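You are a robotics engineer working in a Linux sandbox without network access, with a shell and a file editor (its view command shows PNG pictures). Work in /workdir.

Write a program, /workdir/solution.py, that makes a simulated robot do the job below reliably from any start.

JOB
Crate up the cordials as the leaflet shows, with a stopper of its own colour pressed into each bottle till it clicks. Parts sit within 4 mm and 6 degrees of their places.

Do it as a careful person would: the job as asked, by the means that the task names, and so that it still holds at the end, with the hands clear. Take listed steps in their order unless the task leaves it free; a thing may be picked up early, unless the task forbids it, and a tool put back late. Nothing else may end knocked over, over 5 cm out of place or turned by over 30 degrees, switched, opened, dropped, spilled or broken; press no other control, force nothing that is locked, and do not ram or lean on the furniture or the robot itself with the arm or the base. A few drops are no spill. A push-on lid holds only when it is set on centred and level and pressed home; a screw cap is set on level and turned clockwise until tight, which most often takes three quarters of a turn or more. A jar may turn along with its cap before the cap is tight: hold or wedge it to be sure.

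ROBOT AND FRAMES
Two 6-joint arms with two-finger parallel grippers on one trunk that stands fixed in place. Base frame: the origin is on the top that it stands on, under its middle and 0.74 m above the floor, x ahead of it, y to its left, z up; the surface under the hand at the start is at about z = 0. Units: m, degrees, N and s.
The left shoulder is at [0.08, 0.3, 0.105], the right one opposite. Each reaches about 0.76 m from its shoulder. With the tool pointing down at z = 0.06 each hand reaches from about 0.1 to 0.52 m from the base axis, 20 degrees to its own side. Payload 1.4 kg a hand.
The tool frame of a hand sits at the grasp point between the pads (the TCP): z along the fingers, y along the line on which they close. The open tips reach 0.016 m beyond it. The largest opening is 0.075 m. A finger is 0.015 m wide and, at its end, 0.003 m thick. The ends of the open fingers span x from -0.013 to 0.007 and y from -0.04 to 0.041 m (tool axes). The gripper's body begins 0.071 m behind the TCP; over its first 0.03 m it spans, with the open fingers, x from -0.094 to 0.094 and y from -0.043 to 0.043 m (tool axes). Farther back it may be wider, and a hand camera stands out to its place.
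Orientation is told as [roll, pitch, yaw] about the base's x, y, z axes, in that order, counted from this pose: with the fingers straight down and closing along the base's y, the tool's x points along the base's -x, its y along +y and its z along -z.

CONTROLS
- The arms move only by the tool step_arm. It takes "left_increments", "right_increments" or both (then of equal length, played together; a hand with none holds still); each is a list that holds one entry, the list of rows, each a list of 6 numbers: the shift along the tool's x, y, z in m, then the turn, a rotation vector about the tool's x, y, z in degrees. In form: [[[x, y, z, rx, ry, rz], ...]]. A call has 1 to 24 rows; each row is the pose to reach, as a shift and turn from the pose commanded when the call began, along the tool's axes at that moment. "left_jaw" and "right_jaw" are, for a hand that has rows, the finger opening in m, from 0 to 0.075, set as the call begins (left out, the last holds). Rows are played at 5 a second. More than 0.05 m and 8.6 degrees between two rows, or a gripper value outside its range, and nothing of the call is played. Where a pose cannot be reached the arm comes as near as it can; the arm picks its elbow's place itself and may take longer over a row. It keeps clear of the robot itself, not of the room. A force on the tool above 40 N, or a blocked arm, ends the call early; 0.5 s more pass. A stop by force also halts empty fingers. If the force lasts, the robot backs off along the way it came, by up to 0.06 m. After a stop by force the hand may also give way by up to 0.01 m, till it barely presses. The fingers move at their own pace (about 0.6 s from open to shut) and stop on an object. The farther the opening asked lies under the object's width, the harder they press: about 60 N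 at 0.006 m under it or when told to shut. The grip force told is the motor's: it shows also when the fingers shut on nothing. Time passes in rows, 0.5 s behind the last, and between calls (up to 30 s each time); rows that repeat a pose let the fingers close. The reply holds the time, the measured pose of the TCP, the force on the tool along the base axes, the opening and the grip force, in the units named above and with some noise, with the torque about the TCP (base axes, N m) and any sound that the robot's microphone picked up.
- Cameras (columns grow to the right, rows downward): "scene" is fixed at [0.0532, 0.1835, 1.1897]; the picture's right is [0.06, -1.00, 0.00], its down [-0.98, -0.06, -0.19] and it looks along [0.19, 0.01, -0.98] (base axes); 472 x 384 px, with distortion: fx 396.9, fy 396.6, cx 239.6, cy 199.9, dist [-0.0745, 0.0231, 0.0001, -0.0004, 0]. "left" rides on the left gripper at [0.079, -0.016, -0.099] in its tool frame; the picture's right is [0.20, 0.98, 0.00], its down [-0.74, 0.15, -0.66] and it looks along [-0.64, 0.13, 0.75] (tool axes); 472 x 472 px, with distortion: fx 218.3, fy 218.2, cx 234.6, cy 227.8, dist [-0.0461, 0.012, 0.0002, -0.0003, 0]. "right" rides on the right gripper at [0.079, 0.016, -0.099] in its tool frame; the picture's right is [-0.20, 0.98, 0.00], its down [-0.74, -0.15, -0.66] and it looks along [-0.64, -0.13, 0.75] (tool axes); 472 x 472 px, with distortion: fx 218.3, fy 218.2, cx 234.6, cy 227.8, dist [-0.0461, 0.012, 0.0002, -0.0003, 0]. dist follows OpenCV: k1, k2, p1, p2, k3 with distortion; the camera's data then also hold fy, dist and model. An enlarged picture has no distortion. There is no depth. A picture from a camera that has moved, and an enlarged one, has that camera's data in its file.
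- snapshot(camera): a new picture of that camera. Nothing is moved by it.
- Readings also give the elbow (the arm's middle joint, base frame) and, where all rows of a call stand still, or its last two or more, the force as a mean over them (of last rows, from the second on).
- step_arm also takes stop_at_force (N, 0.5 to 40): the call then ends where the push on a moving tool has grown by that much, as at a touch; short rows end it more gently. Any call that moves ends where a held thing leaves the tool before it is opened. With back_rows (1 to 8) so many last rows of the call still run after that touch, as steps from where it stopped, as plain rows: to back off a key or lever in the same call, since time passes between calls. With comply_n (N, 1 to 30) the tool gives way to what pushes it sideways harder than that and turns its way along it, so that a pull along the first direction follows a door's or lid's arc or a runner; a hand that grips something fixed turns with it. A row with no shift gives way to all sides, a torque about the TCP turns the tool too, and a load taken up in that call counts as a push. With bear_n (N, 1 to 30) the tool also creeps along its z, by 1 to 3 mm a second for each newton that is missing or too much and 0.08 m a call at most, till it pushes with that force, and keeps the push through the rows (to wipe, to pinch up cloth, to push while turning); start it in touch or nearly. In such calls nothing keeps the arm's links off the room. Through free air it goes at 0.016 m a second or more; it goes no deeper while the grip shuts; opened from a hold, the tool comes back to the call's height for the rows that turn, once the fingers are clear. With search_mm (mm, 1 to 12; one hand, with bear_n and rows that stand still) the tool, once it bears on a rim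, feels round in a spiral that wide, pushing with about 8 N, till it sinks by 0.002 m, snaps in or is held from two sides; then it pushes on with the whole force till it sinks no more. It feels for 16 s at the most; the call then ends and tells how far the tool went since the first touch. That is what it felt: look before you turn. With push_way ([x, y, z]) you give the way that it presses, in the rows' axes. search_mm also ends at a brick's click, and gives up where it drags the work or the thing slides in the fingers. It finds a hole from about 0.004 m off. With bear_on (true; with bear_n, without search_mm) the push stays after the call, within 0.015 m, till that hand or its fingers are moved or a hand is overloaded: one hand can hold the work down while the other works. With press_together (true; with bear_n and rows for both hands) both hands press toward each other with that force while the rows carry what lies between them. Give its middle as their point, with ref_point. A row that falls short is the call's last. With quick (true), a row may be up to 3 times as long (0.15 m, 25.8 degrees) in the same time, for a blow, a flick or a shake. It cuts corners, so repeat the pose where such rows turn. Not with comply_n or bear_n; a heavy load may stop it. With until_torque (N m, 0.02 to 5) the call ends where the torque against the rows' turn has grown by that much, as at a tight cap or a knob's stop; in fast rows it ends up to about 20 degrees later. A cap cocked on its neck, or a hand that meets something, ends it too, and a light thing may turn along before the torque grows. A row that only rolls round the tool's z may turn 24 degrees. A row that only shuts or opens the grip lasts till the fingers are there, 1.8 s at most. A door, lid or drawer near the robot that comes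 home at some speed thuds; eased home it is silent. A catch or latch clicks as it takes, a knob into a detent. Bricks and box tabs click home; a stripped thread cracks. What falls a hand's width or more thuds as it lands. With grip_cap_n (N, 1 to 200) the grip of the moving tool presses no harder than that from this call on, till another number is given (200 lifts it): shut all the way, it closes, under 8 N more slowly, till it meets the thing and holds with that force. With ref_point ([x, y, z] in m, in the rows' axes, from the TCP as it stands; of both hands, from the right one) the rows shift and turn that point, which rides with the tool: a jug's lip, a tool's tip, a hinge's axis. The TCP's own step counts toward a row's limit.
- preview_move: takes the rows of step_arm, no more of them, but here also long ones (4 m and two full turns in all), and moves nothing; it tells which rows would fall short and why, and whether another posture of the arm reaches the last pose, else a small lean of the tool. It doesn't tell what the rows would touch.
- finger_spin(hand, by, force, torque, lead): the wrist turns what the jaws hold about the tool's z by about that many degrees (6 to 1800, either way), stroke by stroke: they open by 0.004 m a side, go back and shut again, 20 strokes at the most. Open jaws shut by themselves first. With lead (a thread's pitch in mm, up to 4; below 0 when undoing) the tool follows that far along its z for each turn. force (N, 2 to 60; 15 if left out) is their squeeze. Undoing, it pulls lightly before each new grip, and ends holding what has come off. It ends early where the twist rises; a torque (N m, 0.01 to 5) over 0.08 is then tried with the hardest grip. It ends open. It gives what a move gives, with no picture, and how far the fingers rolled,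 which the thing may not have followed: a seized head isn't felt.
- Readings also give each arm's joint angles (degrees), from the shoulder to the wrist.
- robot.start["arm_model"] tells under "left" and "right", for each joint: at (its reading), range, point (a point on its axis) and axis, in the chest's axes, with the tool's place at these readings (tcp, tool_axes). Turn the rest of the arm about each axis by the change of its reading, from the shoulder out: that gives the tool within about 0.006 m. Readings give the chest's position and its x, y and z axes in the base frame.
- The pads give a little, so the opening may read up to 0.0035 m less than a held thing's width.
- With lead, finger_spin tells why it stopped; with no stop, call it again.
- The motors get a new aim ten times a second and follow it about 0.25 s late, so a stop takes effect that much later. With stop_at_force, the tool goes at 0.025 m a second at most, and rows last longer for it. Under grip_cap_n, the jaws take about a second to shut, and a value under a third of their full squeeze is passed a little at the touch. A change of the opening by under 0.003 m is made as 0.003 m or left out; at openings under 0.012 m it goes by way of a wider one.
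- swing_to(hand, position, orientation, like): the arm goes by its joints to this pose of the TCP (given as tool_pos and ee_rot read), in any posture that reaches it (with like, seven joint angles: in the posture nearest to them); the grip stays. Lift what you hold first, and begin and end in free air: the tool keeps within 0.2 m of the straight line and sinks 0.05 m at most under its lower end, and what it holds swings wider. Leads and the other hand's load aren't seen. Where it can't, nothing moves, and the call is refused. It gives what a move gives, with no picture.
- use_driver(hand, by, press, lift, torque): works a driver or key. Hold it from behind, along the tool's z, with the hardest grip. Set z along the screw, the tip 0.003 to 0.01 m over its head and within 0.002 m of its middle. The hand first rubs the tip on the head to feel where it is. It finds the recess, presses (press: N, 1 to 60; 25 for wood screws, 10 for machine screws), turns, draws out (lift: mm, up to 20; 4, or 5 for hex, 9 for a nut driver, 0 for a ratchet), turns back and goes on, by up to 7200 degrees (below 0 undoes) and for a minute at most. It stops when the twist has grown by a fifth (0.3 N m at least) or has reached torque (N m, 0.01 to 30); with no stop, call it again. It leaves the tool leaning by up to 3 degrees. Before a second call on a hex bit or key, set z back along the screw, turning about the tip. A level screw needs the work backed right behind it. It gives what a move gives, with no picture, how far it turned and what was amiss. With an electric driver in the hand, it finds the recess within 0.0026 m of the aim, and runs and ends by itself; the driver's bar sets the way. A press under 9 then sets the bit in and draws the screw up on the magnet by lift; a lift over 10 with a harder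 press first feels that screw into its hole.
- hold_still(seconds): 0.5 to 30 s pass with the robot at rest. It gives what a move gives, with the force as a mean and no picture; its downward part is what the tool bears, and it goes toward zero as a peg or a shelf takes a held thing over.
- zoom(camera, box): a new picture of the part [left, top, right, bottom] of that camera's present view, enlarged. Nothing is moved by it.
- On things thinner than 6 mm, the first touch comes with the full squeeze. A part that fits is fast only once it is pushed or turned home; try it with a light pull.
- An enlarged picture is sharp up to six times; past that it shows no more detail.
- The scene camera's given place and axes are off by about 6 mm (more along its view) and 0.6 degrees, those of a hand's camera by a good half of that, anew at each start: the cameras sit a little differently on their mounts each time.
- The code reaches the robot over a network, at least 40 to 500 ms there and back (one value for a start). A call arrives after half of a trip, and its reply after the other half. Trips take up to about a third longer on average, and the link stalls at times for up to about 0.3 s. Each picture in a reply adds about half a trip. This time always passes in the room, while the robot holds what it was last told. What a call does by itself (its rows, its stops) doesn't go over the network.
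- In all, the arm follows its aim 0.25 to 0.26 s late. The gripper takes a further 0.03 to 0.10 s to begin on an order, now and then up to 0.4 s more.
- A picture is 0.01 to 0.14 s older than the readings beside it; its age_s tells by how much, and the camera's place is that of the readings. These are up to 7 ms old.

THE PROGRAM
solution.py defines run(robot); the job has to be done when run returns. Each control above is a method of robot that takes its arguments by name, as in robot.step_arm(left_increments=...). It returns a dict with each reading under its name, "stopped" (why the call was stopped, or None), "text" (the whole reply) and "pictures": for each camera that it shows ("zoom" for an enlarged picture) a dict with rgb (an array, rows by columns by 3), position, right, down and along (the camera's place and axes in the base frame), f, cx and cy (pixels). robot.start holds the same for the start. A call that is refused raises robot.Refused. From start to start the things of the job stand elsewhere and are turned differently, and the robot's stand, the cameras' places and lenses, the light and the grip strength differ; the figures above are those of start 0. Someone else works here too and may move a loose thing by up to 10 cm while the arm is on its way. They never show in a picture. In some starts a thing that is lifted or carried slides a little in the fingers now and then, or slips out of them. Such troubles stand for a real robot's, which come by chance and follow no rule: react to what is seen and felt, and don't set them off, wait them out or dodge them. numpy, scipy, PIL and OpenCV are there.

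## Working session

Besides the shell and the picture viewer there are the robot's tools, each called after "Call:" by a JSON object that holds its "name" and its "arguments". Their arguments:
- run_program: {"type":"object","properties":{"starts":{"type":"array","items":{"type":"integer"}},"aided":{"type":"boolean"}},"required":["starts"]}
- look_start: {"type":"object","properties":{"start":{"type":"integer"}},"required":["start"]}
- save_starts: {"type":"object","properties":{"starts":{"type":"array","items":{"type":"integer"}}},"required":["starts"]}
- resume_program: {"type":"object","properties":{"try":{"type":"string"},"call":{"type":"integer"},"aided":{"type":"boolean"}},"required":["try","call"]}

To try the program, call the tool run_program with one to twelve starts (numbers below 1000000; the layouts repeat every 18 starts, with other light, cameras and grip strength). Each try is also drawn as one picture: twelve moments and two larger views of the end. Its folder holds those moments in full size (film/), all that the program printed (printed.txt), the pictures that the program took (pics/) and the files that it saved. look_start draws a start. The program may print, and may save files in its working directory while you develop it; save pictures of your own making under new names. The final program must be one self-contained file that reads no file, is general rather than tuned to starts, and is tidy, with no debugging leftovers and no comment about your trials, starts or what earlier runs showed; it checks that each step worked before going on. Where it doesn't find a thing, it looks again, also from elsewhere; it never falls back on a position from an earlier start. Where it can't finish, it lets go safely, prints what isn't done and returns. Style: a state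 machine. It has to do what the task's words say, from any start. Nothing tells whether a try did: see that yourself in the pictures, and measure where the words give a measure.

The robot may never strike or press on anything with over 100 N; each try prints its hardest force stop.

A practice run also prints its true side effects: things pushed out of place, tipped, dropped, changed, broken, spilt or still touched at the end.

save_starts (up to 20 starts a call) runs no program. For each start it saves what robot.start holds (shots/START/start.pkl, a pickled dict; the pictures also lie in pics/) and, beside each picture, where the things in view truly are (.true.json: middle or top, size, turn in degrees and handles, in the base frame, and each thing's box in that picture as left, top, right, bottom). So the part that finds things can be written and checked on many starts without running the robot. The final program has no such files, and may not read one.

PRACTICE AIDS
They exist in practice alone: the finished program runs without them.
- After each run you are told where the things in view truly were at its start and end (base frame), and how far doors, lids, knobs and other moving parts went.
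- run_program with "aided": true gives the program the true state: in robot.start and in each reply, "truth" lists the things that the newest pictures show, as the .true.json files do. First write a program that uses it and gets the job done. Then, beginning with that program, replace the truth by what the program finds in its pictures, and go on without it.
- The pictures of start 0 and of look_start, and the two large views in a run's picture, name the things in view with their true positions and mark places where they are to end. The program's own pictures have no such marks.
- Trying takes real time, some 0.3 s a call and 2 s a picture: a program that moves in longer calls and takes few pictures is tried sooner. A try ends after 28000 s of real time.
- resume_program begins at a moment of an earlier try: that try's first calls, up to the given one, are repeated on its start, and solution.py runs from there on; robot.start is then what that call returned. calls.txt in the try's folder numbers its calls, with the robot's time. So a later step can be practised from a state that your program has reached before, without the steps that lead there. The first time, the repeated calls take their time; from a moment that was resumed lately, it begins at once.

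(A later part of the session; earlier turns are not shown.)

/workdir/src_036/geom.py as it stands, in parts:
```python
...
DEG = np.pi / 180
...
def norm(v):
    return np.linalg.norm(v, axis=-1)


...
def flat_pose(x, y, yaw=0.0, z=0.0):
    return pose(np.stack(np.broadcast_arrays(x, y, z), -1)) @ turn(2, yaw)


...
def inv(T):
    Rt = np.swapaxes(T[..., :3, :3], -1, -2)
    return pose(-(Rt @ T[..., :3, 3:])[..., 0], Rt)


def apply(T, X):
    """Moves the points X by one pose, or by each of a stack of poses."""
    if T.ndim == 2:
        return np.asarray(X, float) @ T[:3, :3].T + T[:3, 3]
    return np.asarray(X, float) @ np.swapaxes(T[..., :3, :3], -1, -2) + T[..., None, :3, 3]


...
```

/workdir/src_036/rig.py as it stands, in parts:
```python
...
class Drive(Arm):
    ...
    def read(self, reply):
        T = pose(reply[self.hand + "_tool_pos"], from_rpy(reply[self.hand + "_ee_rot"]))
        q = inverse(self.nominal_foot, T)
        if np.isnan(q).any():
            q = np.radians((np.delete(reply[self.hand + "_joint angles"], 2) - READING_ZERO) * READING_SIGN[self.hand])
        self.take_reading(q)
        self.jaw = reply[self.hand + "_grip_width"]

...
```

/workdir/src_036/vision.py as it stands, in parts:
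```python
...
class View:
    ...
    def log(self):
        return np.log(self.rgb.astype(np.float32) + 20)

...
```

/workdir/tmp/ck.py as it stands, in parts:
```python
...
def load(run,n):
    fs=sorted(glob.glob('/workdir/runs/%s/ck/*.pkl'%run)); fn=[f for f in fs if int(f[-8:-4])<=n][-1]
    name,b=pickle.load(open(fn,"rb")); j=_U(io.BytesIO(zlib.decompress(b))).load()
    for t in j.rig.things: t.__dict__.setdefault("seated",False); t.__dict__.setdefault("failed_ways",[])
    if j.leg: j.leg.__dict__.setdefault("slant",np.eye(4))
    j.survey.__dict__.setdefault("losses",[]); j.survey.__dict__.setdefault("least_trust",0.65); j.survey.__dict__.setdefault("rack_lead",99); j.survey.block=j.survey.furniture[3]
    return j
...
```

Call:
{"name": "run_program", "arguments": {"starts": [207,214,215,216,217,218,219,220,221,222,223,225], "aided": true}}

```text
start 207: the program ran to its end; ended at 1412 s after 803 calls; force stops 0; side effects: none; picture: runs/038_start207/film.png
truly, at the start (base frame, m): cordial crate middle [0.363, 0.199, 0.037], turned -85.0 degrees; long divider middle [0.464, 0.507, 0.055], turned -70.0 degrees; short divider middle [0.37, 0.473, 0.055], turned -70.0 degrees; short divider middle [0.417, 0.49, 0.055], turned -70.0 degrees; plum cordial bottle middle [0.105, 0.14, 0.083], turned 50.0 degrees; apple cordial bottle middle [0.375, -0.252, 0.083], turned -163.0 degrees; rhubarb cordial bottle middle [0.11, -0.015, 0.083], turned 41.0 degrees; rhubarb cordial bottle middle [0.321, 0.032, 0.083], turned 1.0 degrees; apple cordial bottle middle [0.327, -0.147, 0.083], turned -38.0 degrees; plum cordial bottle middle [0.416, -0.095, 0.083], turned 72.0 degrees; purple stopper middle [0.494, 0.061, 0.015], turned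 87.0 degrees; yellow stopper middle [0.184, 0.217, 0.015], turned 11.0 degrees; pink stopper middle [0.466, 0.341, 0.015], turned 109.0 degrees; pink stopper middle [0.264, 0.407, 0.015], turned -166.0 degrees; yellow stopper middle [0.479, 0.152, 0.015], turned -57.0 degrees; purple stopper middle [0.525, 0.258, 0.015], turned -130.0 degrees
truly, at the end (base frame, m): cordial crate middle [0.363, 0.199, 0.037], turned -85.0 degrees; long divider middle [0.363, 0.198, 0.051], turned 95.0 degrees; short divider middle [0.366, 0.169, 0.051], turned -174.0 degrees; short divider middle [0.361, 0.228, 0.051], turned -174.0 degrees; plum cordial bottle middle [0.338, 0.138, 0.091], turned 95.0 degrees; apple cordial bottle middle [0.336, 0.194, 0.091], turned -143.0 degrees; rhubarb cordial bottle middle [0.397, 0.143, 0.091], turned 96.0 degrees; rhubarb cordial bottle middle [0.328, 0.253, 0.091], turned 6.0 degrees; apple cordial bottle middle [0.393, 0.2, 0.091], turned -23.0 degrees; plum cordial bottle middle [0.387, 0.26, 0.091], turned 75.0 degrees; purple stopper middle [0.387, 0.26, 0.174], turned 93.0 degrees; yellow stopper middle [0.393, 0.2, 0.174], turned -24.0 degrees; pink stopper middle [0.397, 0.143, 0.174], turned 154.0 degrees; pink stopper middle [0.328, 0.253, 0.174], turned 119.0 degrees; yellow stopper middle [0.336, 0.194, 0.174], turned -112.0 degrees; purple stopper middle [0.338, 0.138, 0.174], turned -115.0 degrees
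The crate is packed and all bottles are stoppered.
pictures 317 time 1411.7 rss 284
calls 804 cpu 144

start 214: the program ran to its end; ended at 1334 s after 786 calls; force stops 0; side effects: none; picture: runs/038_start214/film.png
truly, at the start (base frame, m): cordial crate middle [0.348, -0.156, 0.037], turned -91.0 degrees; long divider middle [0.49, 0.081, 0.055], turned -89.0 degrees; short divider middle [0.39, 0.08, 0.055], turned -89.0 degrees; short divider middle [0.44, 0.081, 0.055], turned -89.0 degrees; plum cordial bottle middle [0.2, -0.527, 0.083], turned -155.0 degrees; apple cordial bottle middle [0.283, -0.632, 0.083], turned 47.0 degrees; rhubarb cordial bottle middle [0.552, -0.377, 0.083], turned 152.0 degrees; rhubarb cordial bottle middle [0.288, -0.463, 0.083], turned -87.0 degrees; apple cordial bottle middle [0.163, -0.183, 0.083], turned -141.0 degrees; plum cordial bottle middle [0.441, -0.548, 0.083], turned -114.0 degrees; purple stopper middle [0.375, -0.348, 0.015], turned 79.0 degrees; yellow stopper middle [0.33, 0.121, 0.015], turned 51.0 degrees; pink stopper middle [0.315, -0.338, 0.015], turned 25.0 degrees; pink stopper middle [0.379, -0.438, 0.015], turned -29.0 degrees; yellow stopper middle [0.346, -0.544, 0.015], turned -57.0 degrees; purple stopper middle [0.481, -0.225, 0.015], turned -57.0 degrees
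truly, at the end (base frame, m): cordial crate middle [0.348, -0.133, 0.037], turned -91.0 degrees; long divider middle [0.349, -0.133, 0.051], turned -91.0 degrees; short divider middle [0.349, -0.163, 0.051], turned 179.0 degrees; short divider middle [0.35, -0.104, 0.051], turned -4.0 degrees; plum cordial bottle middle [0.379, -0.073, 0.091], turned -55.0 degrees; apple cordial bottle middle [0.32, -0.13, 0.091], turned 157.0 degrees; rhubarb cordial bottle middle [0.321, -0.072, 0.091], turned -159.0 degrees; rhubarb cordial bottle middle [0.377, -0.191, 0.091], turned 2.0 degrees; apple cordial bottle middle [0.38, -0.134, 0.091], turned -122.0 degrees; plum cordial bottle middle [0.319, -0.193, 0.091], turned -45.0 degrees; purple stopper middle [0.379, -0.074, 0.174], turned 127.0 degrees; yellow stopper middle [0.32, -0.13, 0.174], turned 50.0 degrees; pink stopper middle [0.377, -0.191, 0.174], turned 73.0 degrees; pink stopper middle [0.321, -0.072, 0.174], turned 29.0 degrees; yellow stopper middle [0.38, -0.134, 0.174], turned 14.0 degrees; purple stopper middle [0.319, -0.193, 0.174], turned -108.0 degrees
The crate is packed and all bottles are stoppered.
pictures 291 time 1333.5 rss 267
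calls 787 cpu 110

start 215: the program ran to its end; ended at 1447 s after 811 calls; force stops 0; side effects: none; picture: runs/038_start215/film.png
truly, at the start (base frame, m): cordial crate middle [0.567, -0.205, 0.037], turned -59.0 degrees; long divider middle [0.351, 0.169, 0.055], turned -121.0 degrees; short divider middle [0.266, 0.221, 0.055], turned -121.0 degrees; short divider middle [0.308, 0.195, 0.055], turned -121.0 degrees; plum cordial bottle middle [0.178, -0.484, 0.083], turned 178.0 degrees; apple cordial bottle middle [0.439, -0.427, 0.083], turned -68.0 degrees; rhubarb cordial bottle middle [0.202, -0.411, 0.083], turned -9.0 degrees; rhubarb cordial bottle middle [0.319, -0.097, 0.083], turned 49.0 degrees; apple cordial bottle middle [0.34, -0.452, 0.083], turned 116.0 degrees; plum cordial bottle middle [0.165, -0.22, 0.083], turned 111.0 degrees; purple stopper middle [0.38, -0.261, 0.015], turned 145.0 degrees; yellow stopper middle [0.157, -0.043, 0.015], turned 24.0 degrees; pink stopper middle [0.405, -0.074, 0.015], turned 74.0 degrees; pink stopper middle [0.351, -0.353, 0.015], turned -63.0 degrees; yellow stopper middle [0.202, 0.026, 0.013], turned -72.0 degrees; purple stopper middle [0.407, -0.158, 0.015], turned 171.0 degrees
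truly, at the end (base frame, m): cordial crate middle [0.533, -0.207, 0.037], turned -37.0 degrees; long divider middle [0.534, -0.207, 0.051], turned 143.0 degrees; short divider middle [0.558, -0.224, 0.051], turned -126.0 degrees; short divider middle [0.511, -0.189, 0.051], turned -127.0 degrees; plum cordial bottle middle [0.565, -0.265, 0.091], turned -89.0 degrees; apple cordial bottle middle [0.519, -0.231, 0.091], turned -43.0 degrees; rhubarb cordial bottle middle [0.469, -0.195, 0.091], turned 50.0 degrees; rhubarb cordial bottle middle [0.6, -0.218, 0.091], turned 41.0 degrees; apple cordial bottle middle [0.553, -0.184, 0.091], turned 161.0 degrees; plum cordial bottle middle [0.506, -0.148, 0.091], turned 106.0 degrees; purple stopper middle [0.506, -0.148, 0.174], turned 149.0 degrees; yellow stopper middle [0.519, -0.231, 0.174], turned -32.0 degrees; pink stopper middle [0.469, -0.195, 0.174], turned 58.0 degrees; pink stopper middle [0.6, -0.218, 0.174], turned -51.0 degrees; yellow stopper middle [0.553, -0.184, 0.174], turned 125.0 degrees; purple stopper middle [0.565, -0.265, 0.174], turned -144.0 degrees
The crate is packed and all bottles are stoppered.
pictures 310 time 1446.5 rss 274
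calls 812 cpu 147

start 216: the program ran to its end; ended at 1778 s after 765 calls; force stops 0; side effects: none; picture: runs/038_start216/film.png
truly, at the start (base frame, m): cordial crate middle [0.383, 0.271, 0.037], turned 179.0 degrees; long divider middle [0.428, 0.452, 0.055], turned -93.0 degrees; short divider middle [0.328, 0.458, 0.055], turned -93.0 degrees; short divider middle [0.378, 0.455, 0.055], turned -93.0 degrees; plum cordial bottle middle [0.214, -0.163, 0.083], turned -20.0 degrees; apple cordial bottle middle [0.1, 0.021, 0.083], turned -135.0 degrees; rhubarb cordial bottle middle [0.593, -0.038, 0.083], turned 143.0 degrees; rhubarb cordial bottle middle [0.47, 0.134, 0.083], turned 7.0 degrees; apple cordial bottle middle [0.272, -0.002, 0.083], turned -7.0 degrees; plum cordial bottle middle [0.392, -0.018, 0.083], turned -65.0 degrees; purple stopper middle [0.453, -0.163, 0.015], turned 54.0 degrees; yellow stopper middle [0.577, 0.251, 0.015], turned 136.0 degrees; pink stopper middle [0.201, -0.06, 0.015], turned 162.0 degrees; pink stopper middle [0.393, 0.102, 0.015], turned 147.0 degrees; yellow stopper middle [0.488, 0.398, 0.015], turned 92.0 degrees; purple stopper middle [0.163, 0.24, 0.015], turned -171.0 degrees
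truly, at the end (base frame, m): cordial crate middle [0.382, 0.247, 0.037], turned 180.0 degrees; long divider middle [0.382, 0.246, 0.051], turned 180.0 degrees; short divider middle [0.412, 0.246, 0.051], turned 90.0 degrees; short divider middle [0.353, 0.246, 0.051], turned 90.0 degrees; plum cordial bottle middle [0.44, 0.218, 0.091], turned 39.0 degrees; apple cordial bottle middle [0.382, 0.218, 0.091], turned -66.0 degrees; rhubarb cordial bottle middle [0.443, 0.275, 0.091], turned 123.0 degrees; rhubarb cordial bottle middle [0.323, 0.217, 0.091], turned 7.0 degrees; apple cordial bottle middle [0.383, 0.275, 0.091], turned 3.0 degrees; plum cordial bottle middle [0.323, 0.275, 0.091], turned -67.0 degrees; purple stopper middle [0.323, 0.275, 0.174], turned 63.0 degrees; yellow stopper middle [0.383, 0.275, 0.174], turned 55.0 degrees; pink stopper middle [0.323, 0.217, 0.174], turned -157.0 degrees; pink stopper middle [0.443, 0.275, 0.174], turned 157.0 degrees; yellow stopper middle [0.382, 0.218, 0.174], turned 41.0 degrees; purple stopper middle [0.44, 0.218, 0.174], turned -70.0 degrees
The crate is packed and all bottles are stoppered.
pictures 282 time 1776.6 rss 273
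calls 766 cpu 116

start 217: the program ran to its end; ended at 1761 s after 895 calls; force stops 0; side effects: none; picture: runs/038_start217/film.png
truly, at the start (base frame, m): cordial crate middle [0.56, 0.034, 0.037], turned -166.0 degrees; long divider middle [0.406, 0.42, 0.055], turned -65.0 degrees; short divider middle [0.316, 0.378, 0.055], turned -65.0 degrees; short divider middle [0.361, 0.399, 0.055], turned -65.0 degrees; plum cordial bottle middle [0.263, -0.191, 0.083], turned -106.0 degrees; apple cordial bottle middle [0.568, -0.125, 0.083], turned 112.0 degrees; rhubarb cordial bottle middle [0.362, -0.265, 0.083], turned -24.0 degrees; rhubarb cordial bottle middle [0.373, 0.035, 0.083], turned -49.0 degrees; apple cordial bottle middle [0.131, -0.028, 0.083], turned -126.0 degrees; plum cordial bottle middle [0.481, -0.148, 0.083], turned 63.0 degrees; yellow stopper middle [0.346, 0.221, 0.015], turned -139.0 degrees; pink stopper middle [0.129, 0.055, 0.015], turned 87.0 degrees; pink stopper middle [0.346, -0.083, 0.015], turned -52.0 degrees; yellow stopper middle [0.343, 0.165, 0.015], turned -177.0 degrees; purple stopper middle [0.391, 0.157, 0.015], turned 84.0 degrees; divider rack middle [0.361, 0.399, 0.013], turned -65.0 degrees
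truly, at the end (base frame, m): cordial crate middle [0.539, 0.057, 0.037], turned -143.0 degrees; long divider middle [0.54, 0.058, 0.051], turned 37.0 degrees; short divider middle [0.516, 0.039, 0.051], turned -50.0 degrees; short divider middle [0.563, 0.075, 0.051], turned -51.0 degrees; plum cordial bottle middle [0.474, 0.044, 0.091], turned -50.0 degrees; apple cordial bottle middle [0.557, 0.035, 0.091], turned 129.0 degrees; rhubarb cordial bottle middle [0.511, 0.001, 0.091], turned 2.0 degrees; rhubarb cordial bottle middle [0.568, 0.116, 0.091], turned -32.0 degrees; apple cordial bottle middle [0.522, 0.08, 0.091], turned -58.0 degrees; plum cordial bottle middle [0.605, 0.069, 0.091], turned 85.0 degrees; purple stopper middle [0.605, 0.069, 0.174], turned 127.0 degrees; yellow stopper middle [0.522, 0.08, 0.174], turned -121.0 degrees; pink stopper middle [0.511, 0.001, 0.174], turned 44.0 degrees; pink stopper middle [0.568, 0.116, 0.174], turned 5.0 degrees; yellow stopper middle [0.557, 0.035, 0.174], turned 171.0 degrees; purple stopper middle [0.474, 0.044, 0.174], turned 70.0 degrees
The crate is packed and all bottles are stoppered.
pictures 324 time 1760.5 rss 278
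calls 896 cpu 211

start 218: the program ran to its end; ended at 1363 s after 777 calls; force stops 0; side effects: none; picture: runs/038_start218/film.png
truly, at the start (base frame, m): cordial crate middle [0.388, -0.073, 0.037], turned 99.0 degrees; long divider middle [0.439, 0.304, 0.055], turned -70.0 degrees; short divider middle [0.345, 0.269, 0.055], turned -70.0 degrees; short divider middle [0.392, 0.287, 0.055], turned -70.0 degrees; plum cordial bottle middle [0.346, -0.46, 0.083], turned 76.0 degrees; apple cordial bottle middle [0.576, -0.144, 0.083], turned -29.0 degrees; rhubarb cordial bottle middle [0.351, -0.255, 0.083], turned -6.0 degrees; rhubarb cordial bottle middle [0.25, -0.198, 0.026], turned 115.0 degrees; apple cordial bottle middle [0.448, -0.277, 0.083], turned -99.0 degrees; plum cordial bottle middle [0.141, -0.114, 0.083], turned 48.0 degrees; purple stopper middle [0.447, 0.088, 0.015], turned -89.0 degrees; yellow stopper middle [0.38, 0.087, 0.015], turned -172.0 degrees; pink stopper middle [0.57, 0.044, 0.015], turned 38.0 degrees; pink stopper middle [0.325, 0.082, 0.015], turned 136.0 degrees; yellow stopper middle [0.185, -0.017, 0.015], turned 134.0 degrees; purple stopper middle [0.13, 0.105, 0.015], turned 98.0 degrees
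truly, at the end (base frame, m): cordial crate middle [0.388, -0.073, 0.037], turned 99.0 degrees; long divider middle [0.388, -0.073, 0.051], turned -81.0 degrees; short divider middle [0.393, -0.102, 0.051], turned 9.0 degrees; short divider middle [0.383, -0.043, 0.051], turned 12.0 degrees; plum cordial bottle middle [0.407, -0.009, 0.091], turned 146.0 degrees; apple cordial bottle middle [0.418, -0.068, 0.091], turned 10.0 degrees; rhubarb cordial bottle middle [0.428, -0.126, 0.091], turned 43.0 degrees; rhubarb cordial bottle middle [0.35, -0.018, 0.091], turned 167.0 degrees; apple cordial bottle middle [0.36, -0.077, 0.091], turned -51.0 degrees; plum cordial bottle middle [0.368, -0.136, 0.091], turned 37.0 degrees; purple stopper middle [0.407, -0.009, 0.174], turned -79.0 degrees; yellow stopper middle [0.36, -0.077, 0.174], turned -163.0 degrees; pink stopper middle [0.428, -0.126, 0.174], turned 18.0 degrees; pink stopper middle [0.35, -0.018, 0.174], turned 134.0 degrees; yellow stopper middle [0.418, -0.068, 0.174], turned 132.0 degrees; purple stopper middle [0.368, -0.136, 0.174], turned 44.0 degrees
The crate is packed and all bottles are stoppered.
pictures 301 time 1362.5 rss 277
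calls 778 cpu 131

start 219: the program ran to its end; ended at 1510 s after 781 calls; force stops 0; side effects: none; picture: runs/038_start219/film.png
truly, at the start (base frame, m): cordial crate middle [0.401, 0.018, 0.037], turned -92.0 degrees; long divider middle [0.379, 0.263, 0.055], turned -99.0 degrees; short divider middle [0.28, 0.278, 0.055], turned -99.0 degrees; short divider middle [0.329, 0.271, 0.055], turned -99.0 degrees; plum cordial bottle middle [0.246, -0.396, 0.083], turned 153.0 degrees; apple cordial bottle middle [0.548, -0.347, 0.083], turned -73.0 degrees; rhubarb cordial bottle middle [0.334, -0.351, 0.083], turned -154.0 degrees; rhubarb cordial bottle middle [0.561, -0.081, 0.083], turned -121.0 degrees; apple cordial bottle middle [0.111, -0.151, 0.083], turned 9.0 degrees; plum cordial bottle middle [0.621, -0.218, 0.083], turned 95.0 degrees; purple stopper middle [0.186, 0.221, 0.015], turned -78.0 degrees; yellow stopper middle [0.203, 0.017, 0.015], turned 98.0 degrees; pink stopper middle [0.424, -0.195, 0.015], turned -91.0 degrees; pink stopper middle [0.331, -0.257, 0.015], turned 17.0 degrees; yellow stopper middle [0.151, 0.053, 0.015], turned -19.0 degrees; purple stopper middle [0.459, 0.205, 0.015], turned 99.0 degrees
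truly, at the end (base frame, m): cordial crate middle [0.401, 0.018, 0.037], turned -92.0 degrees; long divider middle [0.401, 0.018, 0.051], turned 88.0 degrees; short divider middle [0.403, 0.047, 0.051], turned 178.0 degrees; short divider middle [0.4, -0.012, 0.051], turned 177.0 degrees; plum cordial bottle middle [0.369, -0.039, 0.091], turned -140.0 degrees; apple cordial bottle middle [0.372, 0.02, 0.091], turned -7.0 degrees; rhubarb cordial bottle middle [0.429, -0.042, 0.091], turned -106.0 degrees; rhubarb cordial bottle middle [0.375, 0.079, 0.091], turned -85.0 degrees; apple cordial bottle middle [0.43, 0.017, 0.091], turned 37.0 degrees; plum cordial bottle middle [0.433, 0.078, 0.091], turned 163.0 degrees; purple stopper middle [0.369, -0.039, 0.174], turned -101.0 degrees; yellow stopper middle [0.372, 0.02, 0.174], turned -23.0 degrees; pink stopper middle [0.375, 0.079, 0.174], turned -63.0 degrees; pink stopper middle [0.429, -0.042, 0.174], turned 46.0 degrees; yellow stopper middle [0.43, 0.017, 0.174], turned -10.0 degrees; purple stopper middle [0.433, 0.078, 0.174], turned 76.0 degrees
The crate is packed and all bottles are stoppered.
pictures 290 time 1509.8 rss 283
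calls 782 cpu 110

start 220: the program ran to its end; ended at 1618 s after 833 calls; force stops 0; side effects: none; picture: runs/038_start220/film.png
truly, at the start (base frame, m): cordial crate middle [0.396, -0.118, 0.037], turned -123.0 degrees; long divider middle [0.496, 0.119, 0.055], turned -89.0 degrees; short divider middle [0.396, 0.117, 0.055], turned -89.0 degrees; short divider middle [0.446, 0.118, 0.055], turned -89.0 degrees; plum cordial bottle middle [0.224, -0.504, 0.083], turned -7.0 degrees; apple cordial bottle middle [0.396, -0.408, 0.083], turned -171.0 degrees; rhubarb cordial bottle middle [0.538, -0.524, 0.083], turned -10.0 degrees; rhubarb cordial bottle middle [0.544, -0.403, 0.083], turned 116.0 degrees; apple cordial bottle middle [0.232, -0.422, 0.083], turned -37.0 degrees; plum cordial bottle middle [0.341, -0.327, 0.083], turned 18.0 degrees; purple stopper middle [0.285, 0.116, 0.015], turned -33.0 degrees; yellow stopper middle [0.196, 0.044, 0.015], turned 91.0 degrees; pink stopper middle [0.164, -0.007, 0.015], turned 46.0 degrees; pink stopper middle [0.517, -0.325, 0.015], turned -89.0 degrees; yellow stopper middle [0.146, -0.236, 0.015], turned -139.0 degrees; purple stopper middle [0.539, -0.175, 0.015], turned 21.0 degrees
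truly, at the end (base frame, m): cordial crate middle [0.4, -0.12, 0.037], turned -111.0 degrees; long divider middle [0.4, -0.121, 0.051], turned -111.0 degrees; short divider middle [0.39, -0.149, 0.051], turned 161.0 degrees; short divider middle [0.411, -0.093, 0.051], turned -21.0 degrees; plum cordial bottle middle [0.351, -0.165, 0.091], turned 72.0 degrees; apple cordial bottle middle [0.371, -0.113, 0.091], turned -132.0 degrees; rhubarb cordial bottle middle [0.409, -0.186, 0.091], turned 48.0 degrees; rhubarb cordial bottle middle [0.395, -0.055, 0.091], turned 144.0 degrees; apple cordial bottle middle [0.428, -0.131, 0.091], turned 23.0 degrees; plum cordial bottle middle [0.451, -0.074, 0.091], turned 57.0 degrees; purple stopper middle [0.351, -0.165, 0.174], turned -64.0 degrees; yellow stopper middle [0.371, -0.113, 0.174], turned 161.0 degrees; pink stopper middle [0.409, -0.186, 0.174], turned -5.0 degrees; pink stopper middle [0.395, -0.055, 0.174], turned -72.0 degrees; yellow stopper middle [0.428, -0.131, 0.174], turned -100.0 degrees; purple stopper middle [0.451, -0.074, 0.174], turned 0.0 degrees
Trouble: the left arm was stopped.
Trouble: the left arm was stopped.
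Trouble: the right arm was stopped.
The crate is packed and all bottles are stoppered.
pictures 312 time 1617.4 rss 281
calls 834 cpu 145

start 221: the program ran to its end; ended at 1740 s after 876 calls; force stops 0; side effects: none; picture: runs/038_start221/film.png
truly, at the start (base frame, m): cordial crate middle [0.417, 0.127, 0.037], turned 164.0 degrees; long divider middle [0.47, 0.355, 0.055], turned -112.0 degrees; short divider middle [0.378, 0.393, 0.055], turned -112.0 degrees; short divider middle [0.424, 0.374, 0.055], turned -112.0 degrees; plum cordial bottle middle [0.473, -0.308, 0.083], turned -156.0 degrees; apple cordial bottle middle [0.388, -0.205, 0.083], turned -22.0 degrees; rhubarb cordial bottle middle [0.64, 0.094, 0.083], turned -67.0 degrees; rhubarb cordial bottle middle [0.146, -0.051, 0.083], turned -148.0 degrees; apple cordial bottle middle [0.433, -0.121, 0.083], turned 167.0 degrees; plum cordial bottle middle [0.281, -0.131, 0.083], turned -23.0 degrees; purple stopper middle [0.243, -0.294, 0.015], turned -167.0 degrees; yellow stopper middle [0.155, 0.341, 0.015], turned 54.0 degrees; pink stopper middle [0.192, 0.155, 0.013], turned -66.0 degrees; pink stopper middle [0.565, -0.132, 0.015], turned 78.0 degrees; yellow stopper middle [0.265, 0.385, 0.015], turned 14.0 degrees; purple stopper middle [0.341, -0.058, 0.015], turned -147.0 degrees
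truly, at the end (base frame, m): cordial crate middle [0.382, 0.129, 0.037], turned 177.0 degrees; long divider middle [0.381, 0.129, 0.051], turned 177.0 degrees; short divider middle [0.41, 0.127, 0.051], turned 88.0 degrees; short divider middle [0.352, 0.131, 0.051], turned 89.0 degrees; plum cordial bottle middle [0.44, 0.098, 0.091], turned -109.0 degrees; apple cordial bottle middle [0.381, 0.101, 0.091], turned 6.0 degrees; rhubarb cordial bottle middle [0.321, 0.1, 0.091], turned -80.0 degrees; rhubarb cordial bottle middle [0.439, 0.155, 0.091], turned -121.0 degrees; apple cordial bottle middle [0.381, 0.157, 0.091], turned 173.0 degrees; plum cordial bottle middle [0.324, 0.161, 0.091], turned -7.0 degrees; purple stopper middle [0.44, 0.098, 0.174], turned -141.0 degrees; yellow stopper middle [0.381, 0.157, 0.174], turned 59.0 degrees; pink stopper middle [0.439, 0.155, 0.174], turned 54.0 degrees; pink stopper middle [0.321, 0.1, 0.174], turned 115.0 degrees; yellow stopper middle [0.381, 0.101, 0.174], turned -61.0 degrees; purple stopper middle [0.324, 0.161, 0.174], turned -143.0 degrees
The crate is packed and all bottles are stoppered.
pictures 333 time 1739.4 rss 265
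calls 877 cpu 136

start 222: the program ran to its end; ended at 1360 s after 771 calls; force stops 0; side effects: none; picture: runs/038_start222/film.png
truly, at the start (base frame, m): cordial crate middle [0.403, 0.201, 0.037], turned -89.0 degrees; long divider middle [0.4, 0.508, 0.055], turned -91.0 degrees; short divider middle [0.3, 0.51, 0.055], turned -91.0 degrees; short divider middle [0.35, 0.509, 0.055], turned -91.0 degrees; plum cordial bottle middle [0.311, -0.142, 0.083], turned -58.0 degrees; apple cordial bottle middle [0.249, 0.0, 0.083], turned 150.0 degrees; rhubarb cordial bottle middle [0.336, 0.035, 0.083], turned -151.0 degrees; rhubarb cordial bottle middle [0.119, 0.121, 0.083], turned -158.0 degrees; apple cordial bottle middle [0.162, -0.056, 0.083], turned -118.0 degrees; plum cordial bottle middle [0.524, 0.151, 0.083], turned 148.0 degrees; yellow stopper middle [0.609, 0.238, 0.015], turned 146.0 degrees; pink stopper middle [0.296, 0.109, 0.015], turned 154.0 degrees; yellow stopper middle [0.192, 0.113, 0.015], turned -78.0 degrees; purple stopper middle [0.398, 0.375, 0.015], turned 164.0 degrees; stopper block middle [0.245, 0.2, 0.009], turned -90.0 degrees; divider rack middle [0.35, 0.509, 0.013], turned -91.0 degrees
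truly, at the end (base frame, m): cordial crate middle [0.404, 0.201, 0.037], turned -89.0 degrees; long divider middle [0.404, 0.201, 0.051], turned 91.0 degrees; short divider middle [0.404, 0.231, 0.051], turned -179.0 degrees; short divider middle [0.405, 0.171, 0.051], turned -179.0 degrees; plum cordial bottle middle [0.433, 0.262, 0.091], turned -47.0 degrees; apple cordial bottle middle [0.375, 0.2, 0.091], turned 163.0 degrees; rhubarb cordial bottle middle [0.374, 0.259, 0.091], turned -148.0 degrees; rhubarb cordial bottle middle [0.435, 0.143, 0.091], turned -106.0 degrees; apple cordial bottle middle [0.434, 0.201, 0.091], turned -92.0 degrees; plum cordial bottle middle [0.376, 0.142, 0.091], turned 138.0 degrees; purple stopper middle [0.433, 0.262, 0.174], turned 161.0 degrees; yellow stopper middle [0.434, 0.201, 0.174], turned 97.0 degrees; pink stopper middle [0.374, 0.259, 0.174], turned 136.0 degrees; pink stopper middle [0.435, 0.143, 0.174], turned 152.0 degrees; yellow stopper middle [0.375, 0.2, 0.174], turned -106.0 degrees; purple stopper middle [0.376, 0.142, 0.174], turned -146.0 degrees
The crate is packed and all bottles are stoppered.
pictures 301 time 1359.3 rss 302
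calls 772 cpu 118

start 223: the program ran to its end; ended at 1488 s after 857 calls; force stops 0; side effects: none; picture: runs/038_start223/film.png
truly, at the start (base frame, m): cordial crate middle [0.404, 0.23, 0.037], turned -82.0 degrees; long divider middle [0.444, 0.498, 0.055], turned -72.0 degrees; short divider middle [0.349, 0.466, 0.055], turned -72.0 degrees; short divider middle [0.397, 0.482, 0.055], turned -72.0 degrees; plum cordial bottle middle [0.233, -0.008, 0.083], turned 68.0 degrees; apple cordial bottle middle [0.379, -0.222, 0.083], turned 143.0 degrees; rhubarb cordial bottle middle [0.238, -0.188, 0.083], turned 157.0 degrees; rhubarb cordial bottle middle [0.648, 0.084, 0.083], turned -101.0 degrees; apple cordial bottle middle [0.106, -0.063, 0.083], turned 142.0 degrees; plum cordial bottle middle [0.361, -0.024, 0.083], turned 83.0 degrees; purple stopper middle [0.179, 0.312, 0.015], turned -121.0 degrees; yellow stopper middle [0.345, 0.052, 0.015], turned -94.0 degrees; pink stopper middle [0.17, 0.077, 0.015], turned -168.0 degrees; pink stopper middle [0.294, 0.166, 0.013], turned -83.0 degrees; yellow stopper middle [0.556, 0.066, 0.015], turned 112.0 degrees; purple stopper middle [0.554, 0.136, 0.015], turned -116.0 degrees
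truly, at the end (base frame, m): cordial crate middle [0.404, 0.23, 0.037], turned -82.0 degrees; long divider middle [0.404, 0.231, 0.051], turned 99.0 degrees; short divider middle [0.408, 0.201, 0.051], turned -173.0 degrees; short divider middle [0.399, 0.26, 0.051], turned -172.0 degrees; plum cordial bottle middle [0.423, 0.293, 0.091], turned 87.0 degrees; apple cordial bottle middle [0.434, 0.236, 0.091], turned 172.0 degrees; rhubarb cordial bottle middle [0.442, 0.177, 0.091], turned -153.0 degrees; rhubarb cordial bottle middle [0.367, 0.286, 0.091], turned -93.0 degrees; apple cordial bottle middle [0.375, 0.227, 0.091], turned -179.0 degrees; plum cordial bottle middle [0.382, 0.168, 0.091], turned 111.0 degrees; purple stopper middle [0.423, 0.293, 0.174], turned 177.0 degrees; yellow stopper middle [0.434, 0.236, 0.174], turned -56.0 degrees; pink stopper middle [0.442, 0.177, 0.174], turned -128.0 degrees; pink stopper middle [0.367, 0.286, 0.174], turned -60.0 degrees; yellow stopper middle [0.375, 0.227, 0.174], turned 90.0 degrees; purple stopper middle [0.382, 0.168, 0.174], turned -166.0 degrees
The crate is packed and all bottles are stoppered.
pictures 347 time 1487.7 rss 274
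calls 858 cpu 145

start 225: the program ran to its end; ended at 1684 s after 837 calls; force stops 0; side effects: none; picture: runs/038_start225/film.png
truly, at the start (base frame, m): cordial crate middle [0.363, 0.199, 0.037], turned -85.0 degrees; long divider middle [0.464, 0.507, 0.055], turned -70.0 degrees; short divider middle [0.37, 0.473, 0.055], turned -70.0 degrees; short divider middle [0.417, 0.49, 0.055], turned -70.0 degrees; plum cordial bottle middle [0.105, 0.14, 0.083], turned 50.0 degrees; apple cordial bottle middle [0.375, -0.252, 0.083], turned -163.0 degrees; rhubarb cordial bottle middle [0.11, -0.015, 0.083], turned 41.0 degrees; rhubarb cordial bottle middle [0.321, 0.032, 0.083], turned 1.0 degrees; apple cordial bottle middle [0.327, -0.147, 0.083], turned -38.0 degrees; plum cordial bottle middle [0.416, -0.095, 0.083], turned 72.0 degrees; purple stopper middle [0.494, 0.061, 0.015], turned 87.0 degrees; yellow stopper middle [0.184, 0.217, 0.015], turned 11.0 degrees; pink stopper middle [0.466, 0.341, 0.015], turned 109.0 degrees; pink stopper middle [0.264, 0.407, 0.015], turned -166.0 degrees; yellow stopper middle [0.479, 0.152, 0.015], turned -57.0 degrees; purple stopper middle [0.525, 0.258, 0.015], turned -130.0 degrees
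truly, at the end (base frame, m): cordial crate middle [0.363, 0.199, 0.037], turned -85.0 degrees; long divider middle [0.363, 0.198, 0.051], turned 95.0 degrees; short divider middle [0.365, 0.169, 0.051], turned -176.0 degrees; short divider middle [0.36, 0.228, 0.051], turned -175.0 degrees; plum cordial bottle middle [0.338, 0.139, 0.091], turned 96.0 degrees; apple cordial bottle middle [0.334, 0.196, 0.091], turned -143.0 degrees; rhubarb cordial bottle middle [0.398, 0.142, 0.091], turned 83.0 degrees; rhubarb cordial bottle middle [0.328, 0.254, 0.091], turned 6.0 degrees; apple cordial bottle middle [0.391, 0.201, 0.091], turned -24.0 degrees; plum cordial bottle middle [0.387, 0.261, 0.091], turned 76.0 degrees; purple stopper middle [0.387, 0.261, 0.174], turned 63.0 degrees; yellow stopper middle [0.391, 0.201, 0.174], turned -56.0 degrees; pink stopper middle [0.398, 0.142, 0.174], turned 154.0 degrees; pink stopper middle [0.328, 0.254, 0.174], turned 128.0 degrees; yellow stopper middle [0.334, 0.196, 0.174], turned -113.0 degrees; purple stopper middle [0.338, 0.139, 0.174], turned -105.0 degrees
Trouble: the left arm was stopped.
The crate is packed and all bottles are stoppered.
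pictures 336 time 1683.5 rss 283
calls 838 cpu 149
```

```bash
cd /workdir; ls runs/038_start207; ls tmp/*.py | wc -l; grep -l "true end\|truly" tmp/*.py | head; grep -n "class Crate" -A6 src/shapes.py; grep -n "class Bottle" -A10 src/shapes.py; tail -3 runs/038_start207/calls.txt | cut -c1-200; cat runs/038_start207/printed.txt
```

```text
calls.txt
ck
film
film.png
log.txt
marks.pkl
pics
printed.txt
rec.pkl
solution.py
verd.pkl
156
tmp/ed35.py
tmp/final_025.py
tmp/final_029.py
tmp/final_030.py
tmp/final_036.py
tmp/solution_017.py
103:class Crate(Shape):
104-    outer, inner, height, floor, radius = (0.0965, 0.065), (0.0865, 0.057), 0.074, 0.008, 0.123
105-    pitch, row = 0.059, 0.0295
106-    mass = 0.0  # it is only ever drawn over the table, which bears it
107-
108-    def __init__(self):
109-        (L, W), (l, w), top = self.outer, self.inner, (0, self.height)
276:class Bottle(Turned):
277-    mass = 0.38
278-    rests = (np.eye(4), tipped(0.0825, 90, 0.026))
279-
280-    def __init__(self, flavour):
281-        profile = [(0, 0, None), (0.026, 0, None), (0.026, 0.025, "colour"), (0.0262, 0.053, "white"),
282-                   (0.0262, 0.086, "colour"), (0.0261, 0.097, "colour"), (0.0235, 0.111, "colour"),
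283-                   (0.0158, 0.127, None), (0.013, 0.136, "glass"), (0.013, 0.157, None), (0.0142, 0.158, "glass"),
284-                   (0.0142, 0.164, "glass"), (0.0132, 0.165, "glass"), (0.0095, 0.165, "bore"), (0.0095, 0.163, None)]
285-        hulls = [[(0.0262, 0), (0.0262, 0.097), (0.0235, 0.111), (0.012, 0.136)], [(0.014, 0.128), (0.014, 0.165)]]
286-        super().__init__(profile, hulls, HUES[flavour])
801 1409.9 s step_arm
802 1411.7 s step_arm
803 1411.9 s zoom
The crate is packed and all bottles are stoppered.
pictures 317 time 1411.7 rss 284
calls 804 cpu 144
```

```bash
cd /workdir && for s in 220 225; do echo == $s; ./lg 038_start$s 0 100000 | grep -v "fit \|glide" | grep "TROUBLE\|STOPPED\|TEXT\|LOST\|APPROACH" | grep -v snap | grep -B1 "TROUBLE\|STOPPED\|TEXT\|LOST" | cut -c1-220; done; for d in runs/038_*; do echo $d $(grep -c APPROACH $d/log.txt) $(grep -c "LOST" $d/log.txt) $(grep -c BETTER $d/log.txt); done
```

```text
== 220
 545 APPROACH apple stopper [ 150.5 -239.3 14.6] left lean 52 [ 0. 0. 27.7] price 2.2 to [ 431.8 -131.8 158.4]
 555 TEXT left hand out of reach, approached as far as the arm can: row 4 (row 4: the arm would meet the robot's body; short by 0.005 m and 0.0 degrees)
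 556 TROUBLE the left arm was stopped
 558 APPROACH apple stopper [ 151.1 -239.3 14.6] left lean 52 [ 0. 0. 27.7] price 3.6 to [ 431.9 -131.5 158.4]
 565 TEXT left hand out of reach, approached as far as the arm can: row 6 (row 6: the arm would meet the robot's body; short by 0.004 m and 0.0 degrees)
 566 TROUBLE the left arm was stopped
 568 APPROACH apple stopper [ 150.9 -239.3 14.5] right lean 28 [ 0. 0. 26.4] price 4.2 to [ 431.9 -131.4 158.4]
 576 TEXT right hand out of reach, approached as far as the arm can: row 2 (row 2: the arm would meet the robot's body; short by 0.003 m and 1.0 degrees)
 577 TROUBLE the right arm was stopped
== 225
 205 APPROACH rhubarb bottle [109.5 -14.7 82.5] left lean 28 [ 0. 0. 153.] price 0.6 to [396.8 142.9 7.5]
 222 STOPPED stopped in row 8 (left hand): the held thing left the tool; the commanded pose is now the measured one
 223 TROUBLE the left arm was stopped
 223 LOST rhubarb bottle [181.6 -3.1 145.2]
runs/038_start207 16 0 9
runs/038_start214 16 0 1
runs/038_start215 16 0 9
runs/038_start216 17 0 3
runs/038_start217 17 0 6
runs/038_start218 16 0 9
runs/038_start219 16 0 5
runs/038_start220 21 0 15
runs/038_start221 17 0 9
runs/038_start222 15 2 7
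runs/038_start223 17 1 8
runs/038_start225 17 1 9
```

```bash
cd /workdir && cat > tmp/endchk.py <<'EOF'
import sys,re; sys.path.insert(0,'/workdir/tmp')
from ck import *
np.set_printoptions(precision=1,suppress=True,linewidth=190)
allb=[]
for d in sorted(glob.glob('runs/0*_start*')):
    if int(d[5:8]) not in eval(sys.argv[1]): continue
    try: log=pickle.load(open(d+'/rec.pkl','rb'))
    except Exception: continue
    if 'is packed' not in open(d+'/printed.txt').read(): continue
    r=[e[2] for e in log if isinstance(e[2],dict) and e[2].get('pictures') and 'truth' in e[2]][-1]; tr=r['truth']['things'] if isinstance(r['truth'],dict) else r['truth']
    c=[x for x in tr if 'crate' in x['name']]
    if not c: print(d,'no crate'); continue
    c=c[0]; M=inv(flat_pose(*c['centre'][:2],c['yaw']*DEG)); E=[];D=[]
    for x in tr:
        p=apply(M,np.array(x['centre']))
        if 'bottle' in x['name']: E.append((p[:2]-[np.round(p[0]/.059)*.059,np.sign(p[1])*.0295])*1e3)
        if x['name']=='long divider': D.append((norm(p[:2])*1e3,(x['yaw']-c['yaw']+90)%180-90))
        if x['name']=='short divider': D.append((norm(p[:2]-[np.sign(p[0])*.0295,0])*1e3,(x['yaw']-c['yaw'])%180-90))
    E=np.array(E); allb+=list(E); print(d[5:],len(E),'bottles',np.sort(norm(E))[::-1][:3],'dividers',np.abs(D).max(0))
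print(np.abs(allb).max(0),np.percentile(norm(np.array(allb)),[50,90,99,100]))
print(c)
EOF
./py tmp/endchk.py "(37,38)"
```

```text
037_start200 6 bottles [2.1 1.9 1.9] dividers [1. 1.]
037_start201 6 bottles [4.  2.1 1.7] dividers [1.5 2. ]
037_start202 6 bottles [2.3 2.2 1.4] dividers [1.1 1. ]
037_start203 6 bottles [3.  2.7 2.6] dividers [1.6 1. ]
037_start204 6 bottles [2.9 2.5 2.1] dividers [1. 1.]
037_start205 6 bottles [2.  1.9 1.5] dividers [0.9 0. ]
037_start206 6 bottles [2.6 2.5 2.1] dividers [0.4 3. ]
037_start208 6 bottles [3.4 2.6 2.1] dividers [1.9 1. ]
037_start212 6 bottles [3.3 3.  2.5] dividers [1.1 4. ]
037_start213 6 bottles [1.2 1.1 1.1] dividers [1.5 1. ]
038_start207 6 bottles [3.4 2.3 1.7] dividers [1. 1.]
038_start214 6 bottles [2.9 2.6 2.2] dividers [1.6 3. ]
038_start215 6 bottles [3.8 2.8 2.4] dividers [1.6 1. ]
038_start216 6 bottles [2.5 1.8 1.5] dividers [1.1 0. ]
038_start217 6 bottles [3.4 1.6 1.1] dividers [1.4 3. ]
038_start218 6 bottles [1.8 1.4 1.4] dividers [0.9 3. ]
038_start219 6 bottles [2.1 1.7 1.1] dividers [1.1 1. ]
038_start220 6 bottles [3.9 2.8 2.6] dividers [1.6 2. ]
038_start221 6 bottles [3.5 2.9 2.7] dividers [1.5 2. ]
038_start222 6 bottles [1.6 0.7 0.7] dividers [0.7 0. ]
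038_start223 6 bottles [2.1 2.1 1.7] dividers [1.2 1. ]
038_start225 6 bottles [1.5 1.5 1.3] dividers [1. 1.]
[3.9 2.7] [1.6 2.8 3.8 4. ]
{'name': 'cordial crate', 'centre': [0.363, 0.199, 0.037], 'size': [0.193, 0.13, 0.074], 'yaw': -85.0, 'tilt': 0, 'foot_top_z': [0.0, 0.074]}
```

```bash
cd /workdir && cat > tmp/t97.py <<'EOF'
import sys,re; sys.path.insert(0,'/workdir/tmp')
from ck import *
np.set_printoptions(precision=1,suppress=True,linewidth=190)
stats=[]
for d in sorted(glob.glob('runs/0*_start*')):
    if int(d[5:8]) not in eval(sys.argv[1]): continue
    try: log=pickle.load(open(d+'/rec.pkl','rb'))
    except Exception: continue
    if 'is packed' not in open(d+'/printed.txt').read(): continue
    L=[l.split() for l in open(d+'/log.txt')]
    st=[(int(w[0]),w[2],' '.join(w[3:5])) for w in L if w and w[0].isdigit() and w[2] in 'APPROACH ALIGN LOWER PRESS RELEASE VERIFY REACH INSPECT'.split()]
    ser={}
    for n,e in enumerate(log):
        r=e[2]
        if not(isinstance(r,dict) and r.get('pictures') and 'truth' in r): continue
        tr=r['truth']['things'] if isinstance(r['truth'],dict) else r['truth']
        c=[x for x in tr if 'crate' in x['name']]
        if not c: continue
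        c=c[0]; M=inv(flat_pose(*c['centre'][:2],c['yaw']*DEG))
        for x in tr:
            p=apply(M,np.array(x['centre']))
            if 'bottle' in x['name'] and abs(p[0])<.08 and abs(p[1])<.05 and p[2]<.094:
                k=(int(np.round(p[0]/.059)),int(np.sign(p[1]))); ser.setdefault(k,[]).append((n,(p[:2]-[k[0]*.059,k[1]*.0295])*1e3,x['tilt']))
    for k,s in ser.items():
        stats.append((k,s[0][1],s[-1][1]))
        if norm(s[-1][1])>float(sys.argv[2]):
            out=[]; last=None
            for n,e,t in s:
                if last is None or norm(e-last)>1.2:
                    ap=[x for x in st if x[0]<=n and x[1]=='APPROACH'][-1][2]; out.append('%d %s %s %s t%d'%(n,ap,[x for x in st if x[0]<=n][-1][1],e,t)); last=e
            print(d[5:],k,' | '.join(out),'end',s[-1][1])
for k in sorted({s[0] for s in stats}):
    A=np.array([s[1] for s in stats if s[0]==k]); B=np.array([s[2] for s in stats if s[0]==k]); print(k,len(A),'first mean',A.mean(0),'sd',A.std(0),'last mean',B.mean(0),'sd',B.std(0),'min',B.min(0),'max',B.max(0))
EOF
./py tmp/t97.py "(34,37,38)" 3.0
```

```text
037_start201 (0, -1) 448 apple bottle VERIFY [-2.  -0.6] t0 | 734 apple stopper VERIFY [-3.9 -0.7] t0 end [-3.9 -0.7]
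037_start208 (0, -1) 451 apple bottle VERIFY [ 4.2 -1.2] t0 end [ 3.2 -1. ]
037_start212 (0, 1) 308 plum bottle APPROACH [ 3.  -0.4] t0 end [3.  0.6]
037_start212 (0, -1) 496 apple bottle VERIFY [-3.   1.4] t0 end [-3.   1.4]
038_start207 (0, -1) 461 apple bottle VERIFY [2.6 2.2] t0 end [2.6 2.2]
038_start215 (0, -1) 499 apple bottle VERIFY [2.7 2.7] t0 end [3.3 1.9]
038_start217 (1, 1) 435 rhubarb bottle VERIFY [-3.5 -2.4] t0 end [-2.9 -1.6]
038_start220 (0, -1) 464 apple bottle VERIFY [3.5 0.9] t0 end [ 3.9 -0.1]
038_start221 (-1, -1) 443 rhubarb bottle VERIFY [3.4 0.6] t0 end [3.4 0.6]
(-1, -1) 22 first mean [0.4 0. ] sd [1.3 1.1] last mean [ 0.2 -0. ] sd [1.4 1.1] min [-2.  -2.4] max [3.4 1.5]
(-1, 1) 22 first mean [-0. -0.] sd [1.1 1.2] last mean [-0.2 -0.3] sd [1.2 1.3] min [-2.2 -2.5] max [2.4 1.7]
(0, -1) 22 first mean [0.6 0.8] sd [2.  1.2] last mean [0.3 0.3] sd [2.1 1.1] min [-3.9 -1.9] max [3.9 2.2]
(0, 1) 22 first mean [0.1 0.1] sd [1.2 1.2] last mean [0.2 0.1] sd [1.3 1.1] min [-2.3 -1.5] max [3.  2.5]
(1, -1) 22 first mean [-0.   0.3] sd [1.1 1.1] last mean [0.1 0.2] sd [1.  1.1] min [-2.  -1.5] max [1.6 2.4]
(1, 1) 22 first mean [-0.1  0.2] sd [1.3 1.3] last mean [-0.1  0.3] sd [1.1 1.4] min [-2.9 -1.6] max [1.3 2.7]
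```

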